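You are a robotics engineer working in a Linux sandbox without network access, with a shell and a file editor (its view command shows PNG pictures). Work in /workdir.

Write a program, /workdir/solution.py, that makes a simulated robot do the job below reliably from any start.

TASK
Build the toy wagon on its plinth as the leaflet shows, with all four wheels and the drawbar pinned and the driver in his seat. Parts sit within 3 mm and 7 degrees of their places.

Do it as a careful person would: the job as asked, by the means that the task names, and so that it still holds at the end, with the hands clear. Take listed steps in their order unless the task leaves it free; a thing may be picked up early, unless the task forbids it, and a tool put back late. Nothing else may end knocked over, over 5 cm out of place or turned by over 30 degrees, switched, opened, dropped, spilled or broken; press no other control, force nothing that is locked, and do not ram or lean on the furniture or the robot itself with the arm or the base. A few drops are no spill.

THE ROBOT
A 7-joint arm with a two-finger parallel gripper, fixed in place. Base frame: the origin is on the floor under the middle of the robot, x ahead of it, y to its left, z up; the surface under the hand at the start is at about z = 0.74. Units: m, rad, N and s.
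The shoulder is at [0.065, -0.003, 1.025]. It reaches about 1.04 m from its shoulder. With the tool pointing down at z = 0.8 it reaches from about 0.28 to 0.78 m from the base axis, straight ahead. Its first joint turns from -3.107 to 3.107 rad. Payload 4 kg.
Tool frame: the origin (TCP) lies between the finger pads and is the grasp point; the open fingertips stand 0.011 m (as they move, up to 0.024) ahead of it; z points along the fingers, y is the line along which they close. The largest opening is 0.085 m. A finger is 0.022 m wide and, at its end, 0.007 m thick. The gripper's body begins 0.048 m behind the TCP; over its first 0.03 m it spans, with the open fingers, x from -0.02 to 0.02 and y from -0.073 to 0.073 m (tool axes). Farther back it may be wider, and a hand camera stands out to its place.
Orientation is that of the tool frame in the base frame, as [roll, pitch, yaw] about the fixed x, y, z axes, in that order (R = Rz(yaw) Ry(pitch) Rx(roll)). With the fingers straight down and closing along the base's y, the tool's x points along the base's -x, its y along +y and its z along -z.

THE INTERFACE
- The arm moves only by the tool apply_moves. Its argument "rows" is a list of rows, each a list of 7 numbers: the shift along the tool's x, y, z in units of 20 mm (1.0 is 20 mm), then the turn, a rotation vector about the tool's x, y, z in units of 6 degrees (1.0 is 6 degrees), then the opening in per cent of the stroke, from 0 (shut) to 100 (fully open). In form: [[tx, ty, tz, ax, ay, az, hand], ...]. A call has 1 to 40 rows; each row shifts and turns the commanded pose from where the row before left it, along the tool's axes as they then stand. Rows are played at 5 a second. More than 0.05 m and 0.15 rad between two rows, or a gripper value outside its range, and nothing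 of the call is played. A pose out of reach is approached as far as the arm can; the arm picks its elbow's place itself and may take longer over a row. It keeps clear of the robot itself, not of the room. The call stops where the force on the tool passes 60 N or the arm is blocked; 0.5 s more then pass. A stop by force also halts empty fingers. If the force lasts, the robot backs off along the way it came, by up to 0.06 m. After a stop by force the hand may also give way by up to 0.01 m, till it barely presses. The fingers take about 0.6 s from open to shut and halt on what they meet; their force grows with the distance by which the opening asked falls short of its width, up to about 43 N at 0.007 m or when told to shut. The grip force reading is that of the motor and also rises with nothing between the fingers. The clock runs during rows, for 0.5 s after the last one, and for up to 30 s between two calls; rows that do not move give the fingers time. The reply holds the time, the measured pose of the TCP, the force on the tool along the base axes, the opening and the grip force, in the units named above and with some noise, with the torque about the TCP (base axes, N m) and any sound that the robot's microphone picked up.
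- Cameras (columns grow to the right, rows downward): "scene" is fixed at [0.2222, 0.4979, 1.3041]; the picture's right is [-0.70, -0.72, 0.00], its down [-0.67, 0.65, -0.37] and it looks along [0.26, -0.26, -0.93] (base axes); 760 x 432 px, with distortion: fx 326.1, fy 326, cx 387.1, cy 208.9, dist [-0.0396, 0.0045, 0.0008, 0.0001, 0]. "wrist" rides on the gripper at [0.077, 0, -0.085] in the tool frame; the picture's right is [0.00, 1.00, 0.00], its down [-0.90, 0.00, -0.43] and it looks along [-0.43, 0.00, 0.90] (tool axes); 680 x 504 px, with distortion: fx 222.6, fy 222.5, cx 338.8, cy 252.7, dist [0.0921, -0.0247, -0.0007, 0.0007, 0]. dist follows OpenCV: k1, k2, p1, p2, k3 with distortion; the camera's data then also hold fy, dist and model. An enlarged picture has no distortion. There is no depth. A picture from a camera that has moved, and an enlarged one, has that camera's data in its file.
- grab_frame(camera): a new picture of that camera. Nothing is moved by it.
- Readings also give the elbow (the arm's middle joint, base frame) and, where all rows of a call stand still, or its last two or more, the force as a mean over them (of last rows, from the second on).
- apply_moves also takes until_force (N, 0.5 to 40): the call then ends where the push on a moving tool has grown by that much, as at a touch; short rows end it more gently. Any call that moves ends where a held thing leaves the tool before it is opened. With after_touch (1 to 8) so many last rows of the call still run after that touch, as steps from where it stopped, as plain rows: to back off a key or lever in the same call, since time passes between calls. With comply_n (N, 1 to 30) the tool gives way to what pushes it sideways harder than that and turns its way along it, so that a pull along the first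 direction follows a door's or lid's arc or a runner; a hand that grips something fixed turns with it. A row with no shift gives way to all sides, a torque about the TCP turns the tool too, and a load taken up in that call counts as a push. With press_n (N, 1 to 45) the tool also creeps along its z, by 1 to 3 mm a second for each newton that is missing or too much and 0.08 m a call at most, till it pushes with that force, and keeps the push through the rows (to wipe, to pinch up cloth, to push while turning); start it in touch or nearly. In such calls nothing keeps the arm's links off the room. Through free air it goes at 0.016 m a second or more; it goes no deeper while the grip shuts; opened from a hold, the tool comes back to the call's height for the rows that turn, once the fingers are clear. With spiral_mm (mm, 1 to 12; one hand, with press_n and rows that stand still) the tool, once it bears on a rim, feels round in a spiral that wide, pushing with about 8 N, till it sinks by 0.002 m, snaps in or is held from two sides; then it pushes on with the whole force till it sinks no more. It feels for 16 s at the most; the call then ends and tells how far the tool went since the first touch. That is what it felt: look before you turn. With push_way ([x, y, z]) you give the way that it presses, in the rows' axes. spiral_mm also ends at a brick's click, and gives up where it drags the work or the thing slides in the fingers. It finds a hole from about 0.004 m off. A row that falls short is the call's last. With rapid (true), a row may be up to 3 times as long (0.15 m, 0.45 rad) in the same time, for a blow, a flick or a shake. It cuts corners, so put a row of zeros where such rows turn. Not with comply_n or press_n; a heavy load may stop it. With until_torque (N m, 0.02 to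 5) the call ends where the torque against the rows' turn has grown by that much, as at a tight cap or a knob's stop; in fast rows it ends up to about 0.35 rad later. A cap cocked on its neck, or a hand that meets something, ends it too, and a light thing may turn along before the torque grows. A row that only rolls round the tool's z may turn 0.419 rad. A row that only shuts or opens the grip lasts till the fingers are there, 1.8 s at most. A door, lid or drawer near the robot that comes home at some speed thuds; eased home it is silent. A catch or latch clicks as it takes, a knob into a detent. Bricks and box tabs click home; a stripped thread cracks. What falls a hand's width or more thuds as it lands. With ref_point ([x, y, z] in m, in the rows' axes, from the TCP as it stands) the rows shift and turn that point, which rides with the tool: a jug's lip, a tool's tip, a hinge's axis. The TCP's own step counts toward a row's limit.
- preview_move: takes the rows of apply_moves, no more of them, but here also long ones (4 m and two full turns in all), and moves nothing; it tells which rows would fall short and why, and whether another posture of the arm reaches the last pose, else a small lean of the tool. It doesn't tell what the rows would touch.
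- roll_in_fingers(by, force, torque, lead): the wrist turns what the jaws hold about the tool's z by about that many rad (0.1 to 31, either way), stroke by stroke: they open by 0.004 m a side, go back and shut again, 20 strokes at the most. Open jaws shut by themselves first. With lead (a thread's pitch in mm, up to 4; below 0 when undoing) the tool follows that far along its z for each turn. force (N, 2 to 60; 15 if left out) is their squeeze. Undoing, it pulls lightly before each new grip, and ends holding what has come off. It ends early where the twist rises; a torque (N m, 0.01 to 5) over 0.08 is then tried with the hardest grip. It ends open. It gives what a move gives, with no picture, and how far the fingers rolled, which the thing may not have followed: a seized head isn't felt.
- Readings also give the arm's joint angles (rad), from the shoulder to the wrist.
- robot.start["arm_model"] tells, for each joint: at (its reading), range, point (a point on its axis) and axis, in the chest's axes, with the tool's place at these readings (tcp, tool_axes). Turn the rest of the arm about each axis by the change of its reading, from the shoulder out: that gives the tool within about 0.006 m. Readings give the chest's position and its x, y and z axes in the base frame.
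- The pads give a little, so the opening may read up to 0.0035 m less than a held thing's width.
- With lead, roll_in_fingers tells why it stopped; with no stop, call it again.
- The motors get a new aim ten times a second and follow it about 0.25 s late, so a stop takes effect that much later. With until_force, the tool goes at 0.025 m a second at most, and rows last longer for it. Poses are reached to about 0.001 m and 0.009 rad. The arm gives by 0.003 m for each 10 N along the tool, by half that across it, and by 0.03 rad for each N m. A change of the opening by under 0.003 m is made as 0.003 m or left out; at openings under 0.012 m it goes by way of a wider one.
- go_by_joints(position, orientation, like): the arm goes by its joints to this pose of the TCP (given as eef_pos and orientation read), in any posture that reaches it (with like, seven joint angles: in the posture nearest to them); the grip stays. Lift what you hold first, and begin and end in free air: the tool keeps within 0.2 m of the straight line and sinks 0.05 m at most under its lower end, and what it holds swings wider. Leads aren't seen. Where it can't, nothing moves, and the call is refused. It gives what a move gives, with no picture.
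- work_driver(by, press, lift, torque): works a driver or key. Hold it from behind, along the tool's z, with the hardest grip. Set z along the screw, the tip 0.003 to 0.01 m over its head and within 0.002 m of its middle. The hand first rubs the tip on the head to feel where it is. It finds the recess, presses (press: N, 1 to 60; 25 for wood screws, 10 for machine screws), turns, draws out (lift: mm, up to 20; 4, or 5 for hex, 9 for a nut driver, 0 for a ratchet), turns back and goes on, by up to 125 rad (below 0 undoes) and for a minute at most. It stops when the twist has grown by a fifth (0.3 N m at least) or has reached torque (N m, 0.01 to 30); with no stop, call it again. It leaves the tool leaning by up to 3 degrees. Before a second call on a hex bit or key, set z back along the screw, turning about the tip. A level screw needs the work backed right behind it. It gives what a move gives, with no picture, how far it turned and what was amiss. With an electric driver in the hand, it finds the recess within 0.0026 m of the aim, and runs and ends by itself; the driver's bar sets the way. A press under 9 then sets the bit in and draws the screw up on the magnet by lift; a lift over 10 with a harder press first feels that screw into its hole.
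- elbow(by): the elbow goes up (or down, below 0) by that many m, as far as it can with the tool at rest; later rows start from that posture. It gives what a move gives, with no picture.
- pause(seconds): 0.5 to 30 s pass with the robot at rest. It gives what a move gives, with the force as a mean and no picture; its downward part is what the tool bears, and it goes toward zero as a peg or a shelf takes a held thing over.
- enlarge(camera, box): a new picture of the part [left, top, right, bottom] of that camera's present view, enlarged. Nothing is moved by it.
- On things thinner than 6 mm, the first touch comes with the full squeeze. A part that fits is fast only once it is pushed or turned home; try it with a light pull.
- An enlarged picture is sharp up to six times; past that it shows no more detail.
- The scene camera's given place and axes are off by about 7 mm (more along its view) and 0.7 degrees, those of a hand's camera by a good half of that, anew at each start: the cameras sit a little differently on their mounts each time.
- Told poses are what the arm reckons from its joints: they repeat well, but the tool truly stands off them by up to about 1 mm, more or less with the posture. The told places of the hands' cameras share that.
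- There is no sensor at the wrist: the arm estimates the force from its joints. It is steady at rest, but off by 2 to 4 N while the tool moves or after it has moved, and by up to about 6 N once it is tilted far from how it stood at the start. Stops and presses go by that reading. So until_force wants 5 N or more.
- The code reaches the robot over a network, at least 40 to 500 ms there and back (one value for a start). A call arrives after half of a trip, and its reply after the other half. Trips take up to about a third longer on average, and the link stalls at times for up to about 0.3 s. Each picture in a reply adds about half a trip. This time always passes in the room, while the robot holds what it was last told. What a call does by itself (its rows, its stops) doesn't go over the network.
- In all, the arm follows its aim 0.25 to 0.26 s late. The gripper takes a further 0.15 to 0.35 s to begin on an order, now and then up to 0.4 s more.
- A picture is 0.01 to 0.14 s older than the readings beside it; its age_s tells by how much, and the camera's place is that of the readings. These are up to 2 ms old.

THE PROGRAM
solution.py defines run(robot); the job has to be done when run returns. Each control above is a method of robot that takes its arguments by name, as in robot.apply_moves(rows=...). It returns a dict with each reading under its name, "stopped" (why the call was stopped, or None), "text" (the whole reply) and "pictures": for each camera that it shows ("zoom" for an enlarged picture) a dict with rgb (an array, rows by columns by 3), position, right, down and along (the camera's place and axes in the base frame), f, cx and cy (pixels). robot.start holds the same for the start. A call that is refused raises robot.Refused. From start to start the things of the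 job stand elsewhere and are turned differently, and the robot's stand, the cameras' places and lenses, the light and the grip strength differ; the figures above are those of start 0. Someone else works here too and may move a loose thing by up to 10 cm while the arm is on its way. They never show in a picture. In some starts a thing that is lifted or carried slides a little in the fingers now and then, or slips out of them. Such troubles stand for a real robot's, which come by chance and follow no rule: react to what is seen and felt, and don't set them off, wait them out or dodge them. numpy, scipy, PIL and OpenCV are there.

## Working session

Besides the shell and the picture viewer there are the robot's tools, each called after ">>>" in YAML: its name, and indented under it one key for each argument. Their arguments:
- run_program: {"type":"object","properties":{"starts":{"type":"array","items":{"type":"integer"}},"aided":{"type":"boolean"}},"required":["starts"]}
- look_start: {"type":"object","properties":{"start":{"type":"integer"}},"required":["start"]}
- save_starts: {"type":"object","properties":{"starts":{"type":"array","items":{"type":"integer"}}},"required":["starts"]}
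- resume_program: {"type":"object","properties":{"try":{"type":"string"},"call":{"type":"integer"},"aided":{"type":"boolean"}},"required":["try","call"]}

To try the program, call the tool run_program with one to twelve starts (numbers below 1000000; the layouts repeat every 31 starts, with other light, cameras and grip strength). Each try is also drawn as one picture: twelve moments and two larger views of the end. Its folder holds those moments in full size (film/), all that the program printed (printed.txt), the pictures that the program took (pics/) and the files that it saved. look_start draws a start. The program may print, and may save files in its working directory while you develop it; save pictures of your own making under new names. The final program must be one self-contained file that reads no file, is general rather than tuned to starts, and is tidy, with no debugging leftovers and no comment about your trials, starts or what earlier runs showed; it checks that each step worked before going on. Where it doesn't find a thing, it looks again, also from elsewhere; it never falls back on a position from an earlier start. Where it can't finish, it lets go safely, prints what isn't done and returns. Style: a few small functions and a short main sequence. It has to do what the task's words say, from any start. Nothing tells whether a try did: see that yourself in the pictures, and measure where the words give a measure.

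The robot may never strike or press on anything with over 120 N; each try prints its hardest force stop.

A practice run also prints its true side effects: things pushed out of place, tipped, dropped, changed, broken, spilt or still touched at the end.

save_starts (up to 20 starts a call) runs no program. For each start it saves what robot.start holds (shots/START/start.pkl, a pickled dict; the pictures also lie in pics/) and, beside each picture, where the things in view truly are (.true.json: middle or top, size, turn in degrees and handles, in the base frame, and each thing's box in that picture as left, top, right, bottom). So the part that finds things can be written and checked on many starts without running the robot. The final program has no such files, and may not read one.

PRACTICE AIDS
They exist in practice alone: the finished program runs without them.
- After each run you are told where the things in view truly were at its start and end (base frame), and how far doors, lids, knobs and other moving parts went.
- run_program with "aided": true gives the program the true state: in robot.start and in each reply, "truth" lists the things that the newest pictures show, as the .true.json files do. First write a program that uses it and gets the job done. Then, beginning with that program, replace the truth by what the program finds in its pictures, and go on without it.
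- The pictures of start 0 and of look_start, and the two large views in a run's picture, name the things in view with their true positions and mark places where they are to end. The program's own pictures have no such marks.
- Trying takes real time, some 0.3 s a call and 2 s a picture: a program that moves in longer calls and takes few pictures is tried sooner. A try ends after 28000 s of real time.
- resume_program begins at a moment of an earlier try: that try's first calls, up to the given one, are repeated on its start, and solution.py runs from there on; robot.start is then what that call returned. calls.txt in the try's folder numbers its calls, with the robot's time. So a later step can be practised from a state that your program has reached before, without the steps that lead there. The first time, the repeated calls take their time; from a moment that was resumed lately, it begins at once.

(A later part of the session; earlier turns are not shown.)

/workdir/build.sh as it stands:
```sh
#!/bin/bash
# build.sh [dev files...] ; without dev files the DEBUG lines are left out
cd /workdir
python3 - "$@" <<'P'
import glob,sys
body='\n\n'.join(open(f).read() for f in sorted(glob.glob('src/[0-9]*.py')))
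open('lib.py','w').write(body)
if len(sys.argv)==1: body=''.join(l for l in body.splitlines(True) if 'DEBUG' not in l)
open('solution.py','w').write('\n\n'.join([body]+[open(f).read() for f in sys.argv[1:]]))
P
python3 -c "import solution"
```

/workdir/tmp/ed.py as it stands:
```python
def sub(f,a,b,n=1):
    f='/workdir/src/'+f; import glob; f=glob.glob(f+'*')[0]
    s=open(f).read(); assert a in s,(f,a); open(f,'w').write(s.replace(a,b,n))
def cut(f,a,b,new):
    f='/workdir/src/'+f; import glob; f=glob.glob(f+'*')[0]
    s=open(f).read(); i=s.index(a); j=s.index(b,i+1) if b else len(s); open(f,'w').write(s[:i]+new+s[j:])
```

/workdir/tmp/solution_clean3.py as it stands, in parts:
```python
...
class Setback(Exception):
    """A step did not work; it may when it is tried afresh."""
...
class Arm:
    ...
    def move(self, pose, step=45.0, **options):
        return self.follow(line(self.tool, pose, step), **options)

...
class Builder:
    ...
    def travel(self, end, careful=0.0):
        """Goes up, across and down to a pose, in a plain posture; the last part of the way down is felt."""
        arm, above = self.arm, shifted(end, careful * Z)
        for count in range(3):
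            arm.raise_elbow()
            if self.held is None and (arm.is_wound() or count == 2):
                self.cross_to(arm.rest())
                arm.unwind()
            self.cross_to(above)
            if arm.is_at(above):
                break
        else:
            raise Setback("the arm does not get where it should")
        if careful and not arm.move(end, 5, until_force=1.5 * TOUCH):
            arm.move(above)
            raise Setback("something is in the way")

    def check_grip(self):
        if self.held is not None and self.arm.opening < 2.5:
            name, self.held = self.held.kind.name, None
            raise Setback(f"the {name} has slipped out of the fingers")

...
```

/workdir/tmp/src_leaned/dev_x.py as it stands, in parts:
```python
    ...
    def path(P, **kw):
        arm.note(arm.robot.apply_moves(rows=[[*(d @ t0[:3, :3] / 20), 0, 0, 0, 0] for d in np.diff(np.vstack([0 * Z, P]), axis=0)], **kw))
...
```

View /workdir/tmp/ends.png

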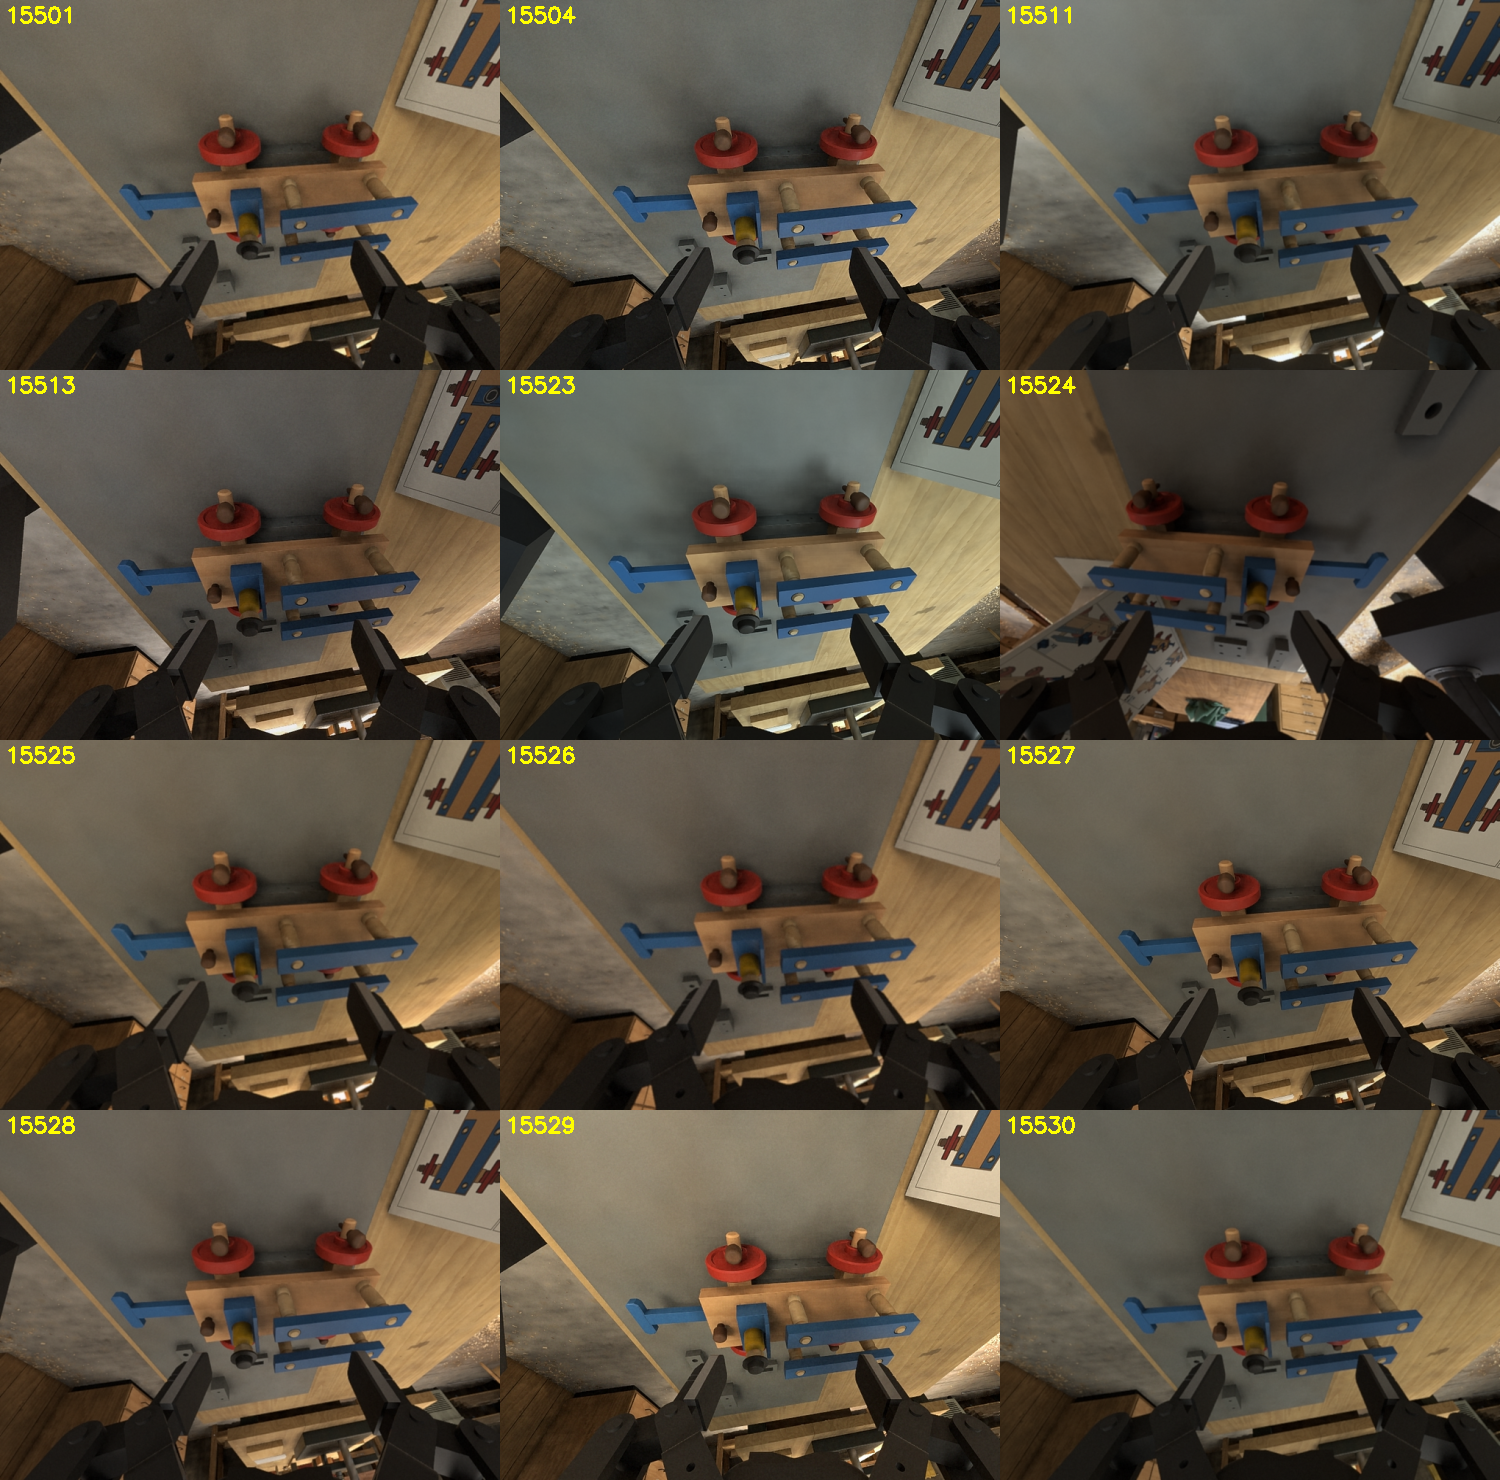

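```bash
cd /workdir && export OMP_NUM_THREADS=1; cat tmp/plain.py | head -40; cat tmp/pshow.py; cat tmp/surv.py; grep -v "apply_moves$\|enlarge$" runs/062_start15526/calls.txt | awk '{print $1,$4,$5,$6,$7,$8}' | tr '\n' ';' | cut -c1-900
```

```text
"""views of a run made without dev_log"""
import sys,os; sys.path.insert(0,'/workdir/tmp')
from dbg import *
class Plain:
    def __init__(s,run):
        s.dir='/workdir/runs/'+run
        fs=sorted(glob.glob(s.dir+'/pics/*_zoom.png'),key=lambda f:int(os.path.basename(f).split('_')[0]))
        calls=[l.split() for l in open(s.dir+'/calls.txt')]
        ns=[(int(c[0]),float(c[1])) for c in calls if c[3]=='enlarge']
        assert len(ns)==len(fs),(len(ns),len(fs))
        s.F={n:f for (n,t),f in zip(ns,fs)}; s.T=dict(ns)
        s.start=pickle.load(open('/workdir/shots/0/start.pkl','rb')); s.arm=arm=Arm(s)
        cache=s.dir.replace('/runs/','/tmp/cal_')+'.pkl'
        if not os.path.exists(cache):
            N=list(s.F); k=next(i for i,n in enumerate(N) if json.load(open(s.F[n][:-3]+'json'))['position'][2]<0.975)
            views=[arm.view_of(loadpic(s.F[n])) for n in N[k-1:k+3]]
            deck=spot_deck(views[0],815.); white=balance_colours(deck,views); ch=Thing(CHASSIS,deck)
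            err,sc=fit_mount(ch,views); print('cal',sc,white)
            pickle.dump((white,err,frame(ch.pose[:3,3],Z*heading(ch.pose[:3,0]))),open(cache,'wb'))
        arm.white,arm.mount_error,o=pickle.load(open(cache,'rb')); arm.rebase(o)
    def view(s,n,opening=85):
        s.arm.opening=opening; return s.arm.view_of(loadpic(s.F[n]))
    def tool(s,n):
        c=json.load(open(s.F[n][:-3]+'json'))
        for k in('position','right','down','along'): c[k]=np.array(c[k])
        return inv(s.arm.origin)@camera_pose(c)@inv(s.arm.mount),c['f']
if __name__=='__main__':
    P=Plain(sys.argv[1]); a,b=int(sys.argv[2]),int(sys.argv[3]); zmax=float(sys.argv[4]) if len(sys.argv)>4 else 999
    print('; '.join('%d %s'%(n,P.tool(n)[0][:3,3].round().astype(int).tolist()) for n in P.F if a<=n<=b and P.tool(n)[0][2,3]<zmax))
import sys; sys.path.insert(0,'/workdir/tmp')
from plain import *
P=Plain(sys.argv[1]); T=[]
for n in map(int,sys.argv[2:]):
    v=P.view(n); im=np.clip(v.rgb[...,::-1]*1.5,0,255).astype(np.uint8); im=cv2.resize(im,(500,370),interpolation=cv2.INTER_AREA)
    cv2.putText(im,str(n),(5,22),0,0.7,(0,255,255),2); T.append(im)
while len(T)%3: T.append(T[0]*0)
cv2.imwrite('/workdir/tmp/a.png',np.vstack([np.hstack(T[i:i+3]) for i in range(0,len(T),3)]))
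import sys; sys.path.insert(0,'/workdir/tmp')
from plain import *
for run in sys.argv[1:]:
    P=Plain(run); T={n:P.tool(n)[0][:3,3] for n in P.F}
    print(run,'survey',[n for n,t in T.items() if abs(t[2]-218)<14 and abs(t[0]+150)<12 and t[1]>300],'check',[n for n,t in T.items() if norm(t-(-30,50,105))<9])
21 elbow    ;24 elbow    ;42 elbow    ;50 elbow    ;95 elbow    ;151 elbow    ;188 elbow    ;201 elbow    ;203 elbow    ;205 elbow    ;213 elbow    ;245 elbow    ;347 elbow    ;365 elbow    ;465 elbow    ;477 elbow    ;598 elbow    ;668 elbow    ;694 elbow    ;
```

```bash
cd /workdir && cat src/40_arm.py
```

```text
# ---------------------------------------------------------------- the arm

def camera_pose(picture):
    along = unit(np.array(picture["along"], float))
    return axes_frame(unit(np.cross(along, picture["right"])), along, 1000 * np.array(picture["position"]))


def upright(spin, at=(0, 0, 0)):
    """The tool pointing down, with the camera's side toward that heading."""
    return frame(at, Z * spin) @ frame(turn=X * np.pi)


class Arm:
    """Moves and pictures. Every move starts from the last reading, so errors do not add up."""

    def __init__(self, robot):
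        self.robot, self.asked, self.origin = robot, STROKE, np.eye(4)
        self.note(robot.start)
        self.lens = robot.start["pictures"]["wrist"]
        self.mount, self.mount_error = inv(self.tool) @ camera_pose(self.lens), np.eye(4)
        self.white = np.ones(3)
        model = robot.start["arm_model"]
        shoulder, elbow, wrist, tcp = 1000 * np.array([*model["point"][1::2], model["tcp"]])
        self.links = norm(elbow - shoulder), norm(wrist - elbow), norm(tcp - wrist)
        self.shoulder = 1000 * np.array(robot.start["chest position"]) + shoulder @ np.array(robot.start["chest axes"])

    def rebase(self, pose):
        """From here on, poses are counted from this one."""
        self.origin = self.origin @ pose
        self.tool, self.shoulder = inv(pose) @ self.tool, moved(inv(pose), self.shoulder)

    def call(self, control, **arguments):
        try:
            return getattr(self.robot, control)(**arguments)
        except self.robot.Refused as refusal:
            raise Setback(f"{control} is refused: {refusal}") from refusal

    def note(self, reply):
        turn = Rotation.from_euler("xyz", reply["orientation"]).as_rotvec()
        self.tool = inv(self.origin) @ frame(1000 * np.array(reply["eef_pos"]), turn)
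        self.opening, self.joints = 1000 * reply["opening"], np.array(reply["joint angles"])
        self.force = np.array(reply["wrist_force"]) @ self.origin[:3, :3]
        return not reply["stopped"]

    def follow(self, poses, **options):
        """Goes through the poses, a row each. Tells whether nothing stopped it."""
        poses = [self.within_reach(pose) for pose in poses]
        while poses:
            poses = [pose for leg in zip([self.tool, *poses], poses) for pose in line(*leg, 49, 0.149)]
            piece, poses = poses[:40], poses[40:]
            steps = [inv(a) @ b for a, b in zip([self.tool, *piece], piece)]
            rows = [np.r_[step[:3, 3] / 20, turn_of(step) / (6 * DEG), 100 * self.asked / STROKE] for step in steps]
            is_free = self.note(self.call("apply_moves", rows=np.round(rows, 5).tolist(), **options))
            if not is_free or norm((piece[-1] - self.tool)[:3, 3]) > 30:
                return False
        return True

    def move(self, pose, step=45.0, **options):
        return self.follow(line(self.tool, pose, step), **options)

    def set_fingers(self, opening):
        self.asked = min(opening, STROKE)
        self.follow([self.tool])

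    def posture(self, tools):
        """Joint angles that reach the poses with the elbow straight up, and how far the wrist is from the shoulder."""
        upper, fore, hand = self.links
        y, z = tools[..., :3, 1], tools[..., :3, 2]
        wrist = tools[..., :3, 3] - hand * z - self.shoulder
        span, ahead, side = norm(wrist), unit(wrist), unit(np.cross(Z, wrist))
        rise, drop = (np.arccos(np.clip((a * a + span ** 2 - b * b) / (2 * a * span), -1, 1))
                      for a, b in ((upper, fore), (fore, upper)))
        forearm = ahead * np.cos(drop)[..., None] - np.cross(ahead, side) * np.sin(drop)[..., None]
        hinge = unit(np.cross(forearm, z))
        hinge = hinge * np.where(dot(hinge, side) < 0, -1, 1)[..., None]
        about = [np.arctan2(dot(np.cross(a, b), axis), dot(a, b))
                 for a, b, axis in ((side, hinge, -forearm), (forearm, z, hinge), (-hinge, y, -z))]
        lower = [heading(wrist), np.arccos(ahead[..., 2]) - rise, 0 * span, rise + drop]
        return np.stack(lower + about, axis=-1), span

    def within_reach(self, pose):
        """The pose, leaned outward by as much as the arm is too short for it."""
        at, z, hand = pose[:3, 3], pose[:3, 2], self.links[2]
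        wrist = at - hand * z - self.shoulder
        lack, axis = max(norm(wrist) + 5 - sum(self.links[:2]), 0), np.cross(z, unit(wrist))
        return frame(at, axis * lack / hand / max(axis @ axis, 0.3)) @ shifted(pose, -at)

    def strain(self, tools):
        """How awkward the poses are for the arm; endless where they are out of reach or lean too far."""
        joints, span = self.posture(tools)
        twist, bend, roll = np.abs(joints[..., 4]) / DEG, joints[..., 5] / DEG, np.abs(joints[..., 6]) / DEG
        spare = sum(self.links[:2]) - span
        lean = np.arccos(np.clip(-tools[..., 2, 2], -1, 1)) / DEG
        excesses = ((45 - spare) / 18, (10 - spare) / 4, (330 - span) / 35, (twist - 55) / 20, (25 - bend) / 10,
                    (roll - 135) / 22)
        cost = sum(np.maximum(excess, 0) ** 2 for excess in excesses) + (lean / 30) ** 2
        return np.where((spare > -30) & (span > 258) & (bend < 113) & (lean < 61), cost, np.inf)

    def roll(self, tools, near=None):
        """How far the poses are rolled from where the last joint is at its middle, counted the short way to near."""
        joints = self.posture(tools)[0]
        x, z = tools[..., :3, 0], tools[..., :3, 2]
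        roll = heading(x - z * x[..., 2:] / (z[..., 2:] - 1.000001)) - joints[..., 0]
        near = joints[..., 6] if near is None else near
        return near + (roll - near + np.pi) % (2 * np.pi) - np.pi

    def swing(self, start, end):
        """Poses from start to end, rolling the way round that the last joint allows."""
        twist, bend, roll = self.posture(end)[0][4:]
        if bend * self.joints[5] < 0 and abs(self.joints[4]) > np.pi / 4:
            roll += np.pi * (np.sign(self.joints[4]) - np.sign(roll))
        ends = [np.r_[pose[:3, 3], turn_between(-Z, pose[:3, 2]), self.roll(pose, near) + self.posture(pose)[0][0]]
                for pose, near in ((start, self.joints[4] + self.joints[6]), (end, twist + roll))]
        change = ends[1] - ends[0]
        count = int(max(norm(change[:3]) / 40, (norm(change[3:6]) + abs(change[6])) / 0.14)) + 1
        return [frame(v[:3], v[3:6]) @ upright(v[6]) for v in np.linspace(*ends, count + 1)[1:]]

    def is_at(self, pose):
        return norm((pose - self.tool)[:3, 3]) < 8 and angle_between(self.within_reach(pose), self.tool) < 2 * DEG

    def raise_elbow(self):
        if abs(self.joints[2]) > 25 * DEG:
            with suppress(Setback):
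                self.note(self.call("elbow", by=0.3))

    def is_wound(self):
        """Whether the shoulder or the wrist has turned over."""
        return np.abs(self.joints[[2, 4]]).max() > 100 * DEG

    def rest(self):
        """A high pose at which shoulder and wrist are almost straight."""
        bearing = heading(self.tool[:3, 3] - self.shoulder)
        return frame(self.shoulder, Z * bearing) @ upright(0, (540, 0, 20)) @ frame(turn=Y * 40 * DEG)

    def unwind(self):
        """Takes an empty hand from high up to the rest pose by the joints, into a plain posture."""
        joints, pose = self.posture(self.rest())[0], self.origin @ self.rest()
        joints[0] += heading(self.origin[:3, 0])
        orientation = Rotation.from_matrix(pose[:3, :3]).as_euler("xyz")
        with suppress(Setback):
            self.note(self.call("go_by_joints", position=(pose[:3, 3] / 1000).tolist(),
                                orientation=orientation.tolist(), like=joints.tolist()))

    def look(self, points=None, margin=6):
        """A picture from the hand, enlarged as far as it still takes in the points."""
        size = np.array(self.lens["rgb"].shape[1::-1])
        middle = half = size / 2
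        if points is not None:
            local = moved(inv(self.tool @ self.mount @ self.mount_error), points)
            slopes = np.clip(local[:, :2] / np.maximum(local[:, 2:], 1), -1.5, 1.5)
            bulge = np.polyval([*self.lens.get("dist", (0, 0))[1::-1], 1], np.minimum(dot(slopes, slopes), 2))
            pixels = np.clip(self.lens["f"] * slopes * bulge[:, None] + (self.lens["cx"], self.lens["cy"]), 0, size)
            half = size / 2 * np.clip(((np.ptp(pixels, axis=0) + 2 * margin) / size).max(), 1 / 6, 1)
            middle = np.clip((pixels.min(axis=0) + pixels.max(axis=0)) / 2, half, size - half)
        box = [int(round(edge)) for edge in (*(middle - half), *(middle + half))]
        return self.view_of(self.call("enlarge", camera="wrist", box=box)["pictures"]["zoom"])

    def view_of(self, picture):
        camera = inv(self.origin) @ camera_pose(picture)
        self.tool = camera @ inv(self.mount)
        fingers = Thing(finger_shape(round(self.opening)), self.tool)
        return View(picture, camera @ self.mount_error, fingers, self.white)
```

```bash
cd /workdir && export OMP_NUM_THREADS=1 && python3 tmp/surv.py 062_start15526 062_start15530 2>&1 | grep -v "^cal" | cut -c1-300; python3 tmp/plain.py 062_start15526 165 250 | cut -c1-900; sed -n '186,214p' runs/062_start15526/calls.txt | awk '{printf "%s %s %s; ",$1,$2,$4}'; python3 tmp/plain.py 062_start15530 1 740 | tr ';' '\n' | awk -F'[][,]' '$4>190' | tr '\n' ';' | cut -c1-900
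```

```text
062_start15526 survey [16, 212] check [221, 597, 623, 693]
062_start15530 survey [16, 77] check [81, 617, 640, 735]
165 [63, 85, 36]; 167 [62, 84, 33]; 169 [63, 85, 30]; 171 [62, 84, 27]; 173 [63, 84, 24]; 175 [62, 85, 21]; 177 [63, 84, 18]; 179 [62, 85, 14]; 181 [63, 85, 12]; 183 [62, 84, 12]; 187 [62, 84, 60]; 190 [-132, -12, 50]; 192 [-235, 47, 49]; 194 [-225, -3, -13]; 212 [-151, 316, 215]; 215 [-150, 105, 216]; 217 [-150, -105, 215]; 219 [-150, -316, 216]; 221 [-29, 50, 101]; 223 [-30, -50, 100]; 225 [-191, 151, 49]; 227 [-131, 256, 49]; 229 [-84, 158, 0]; 237 [-135, 283, 22]; 244 [-144, 319, 32]; 247 [-132, 255, 49]
186 416.0 apply_moves; 187 416.2 enlarge; 188 419.2 elbow; 189 422.6 apply_moves; 190 422.8 enlarge; 191 425.2 apply_moves; 192 425.4 enlarge; 193 439.3 apply_moves; 194 439.5 enlarge; 195 441.0 apply_moves; 196 443.7 apply_moves; 197 445.6 apply_moves; 198 446.9 apply_moves; 199 448.2 apply_moves; 200 450.7 apply_moves; 201 451.7 elbow; 202 453.3 apply_moves; 203 454.4 elbow; 204 455.8 apply_moves; 205 457.3 elbow; 206 463.8 apply_moves; 207 468.3 apply_moves; 208 469.4 apply_moves; 209 470.9 apply_moves; 210 472.2 apply_moves; 211 476.3 apply_moves; 212 476.5 enlarge; 213 477.6 elbow; 214 480.5 apply_moves; 1 [-325, 222, 326]; 3 [-274, 238, 286]; 16 [-149, 315, 221]; 18 [-151, 105, 219]; 20 [-150, -105, 219]; 22 [-149, -315, 219]; 71 [-151, -315, 221]; 73 [-151, -104, 221]; 75 [-149, 105, 220]; 77 [-150, 316, 221];
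```

```bash
cd /workdir && export OMP_NUM_THREADS=1 && python3 tmp/plain.py 062_start15530 22 135 | cut -c1-1200; sed -n '54,71p' runs/062_start15530/calls.txt | awk '{printf "%s %s %s; ",$1,$2,$4}'; cat runs/062_start15530/printed.txt; python3 tmp/pshow.py 062_start15530 18 20 22 75 73 71
```

```text
22 [-149, -315, 219]; 24 [40, 186, 30]; 32 [60, 109, -15]; 39 [46, 67, 34]; 42 [80, -36, 55]; 44 [-20, -97, 27]; 46 [77, -101, 17]; 59 [-51, -187, 31]; 71 [-151, -315, 221]; 73 [-151, -104, 221]; 75 [-149, 105, 220]; 77 [-150, 316, 221]; 79 [-29, -49, 104]; 81 [-29, 50, 105]; 83 [38, -179, 30]; 91 [59, -111, -14]; 98 [47, -77, 34]; 101 [-51, 187, 30]; 109 [-62, 108, -14]; 111 [-63, 108, -10]; 118 [-63, 65, 39]; 121 [-77, -114, 74]; 123 [-195, -114, 74]; 125 [-136, -143, 52]
54 135.8 apply_moves; 55 137.1 apply_moves; 56 138.7 apply_moves; 57 140.0 apply_moves; 58 144.7 apply_moves; 59 144.9 enlarge; 60 146.1 apply_moves; 61 148.8 apply_moves; 62 150.5 apply_moves; 63 152.4 apply_moves; 64 154.3 apply_moves; 65 161.4 apply_moves; 66 162.8 apply_moves; 67 164.3 apply_moves; 68 166.4 elbow; 69 175.0 apply_moves; 70 181.3 apply_moves; 71 181.6 enlarge; Setback: something is in the way
The wagon is built.
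```

View /workdir/tmp/a.png

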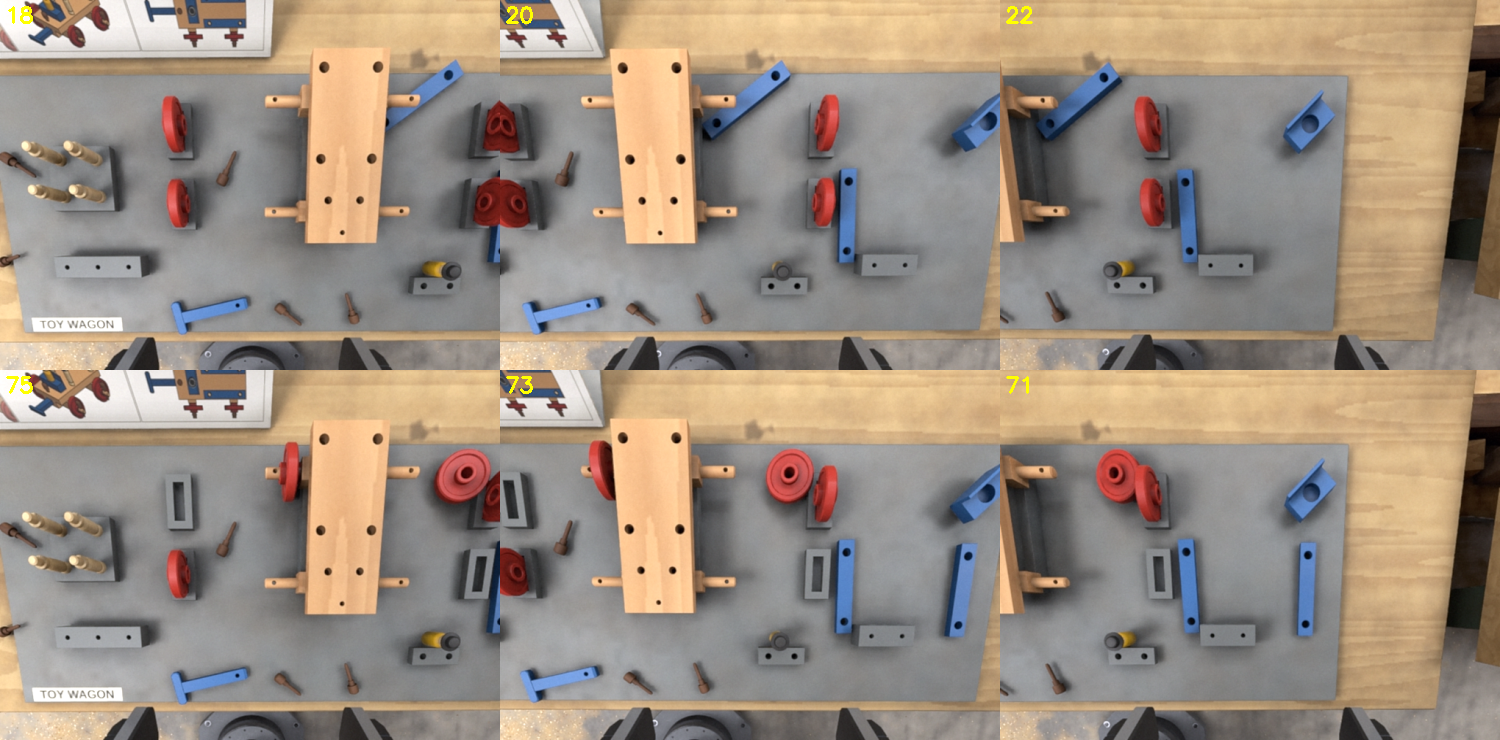

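```bash
cd /workdir && python3 - <<'E'
import sys; sys.path.insert(0,'tmp')
from ed import *
sub('70',"""            arm.move(above)
            raise Setback("something is in the way")""","""            arm.move(above)
            self.check_grip()
            raise Setback("something is in the way")""")
E
./build.sh && diff solution.py tmp/solution_clean3.py; cp solution.py tmp/solution_clean4.py
```

```text
1686d1685
<             self.check_grip()
```

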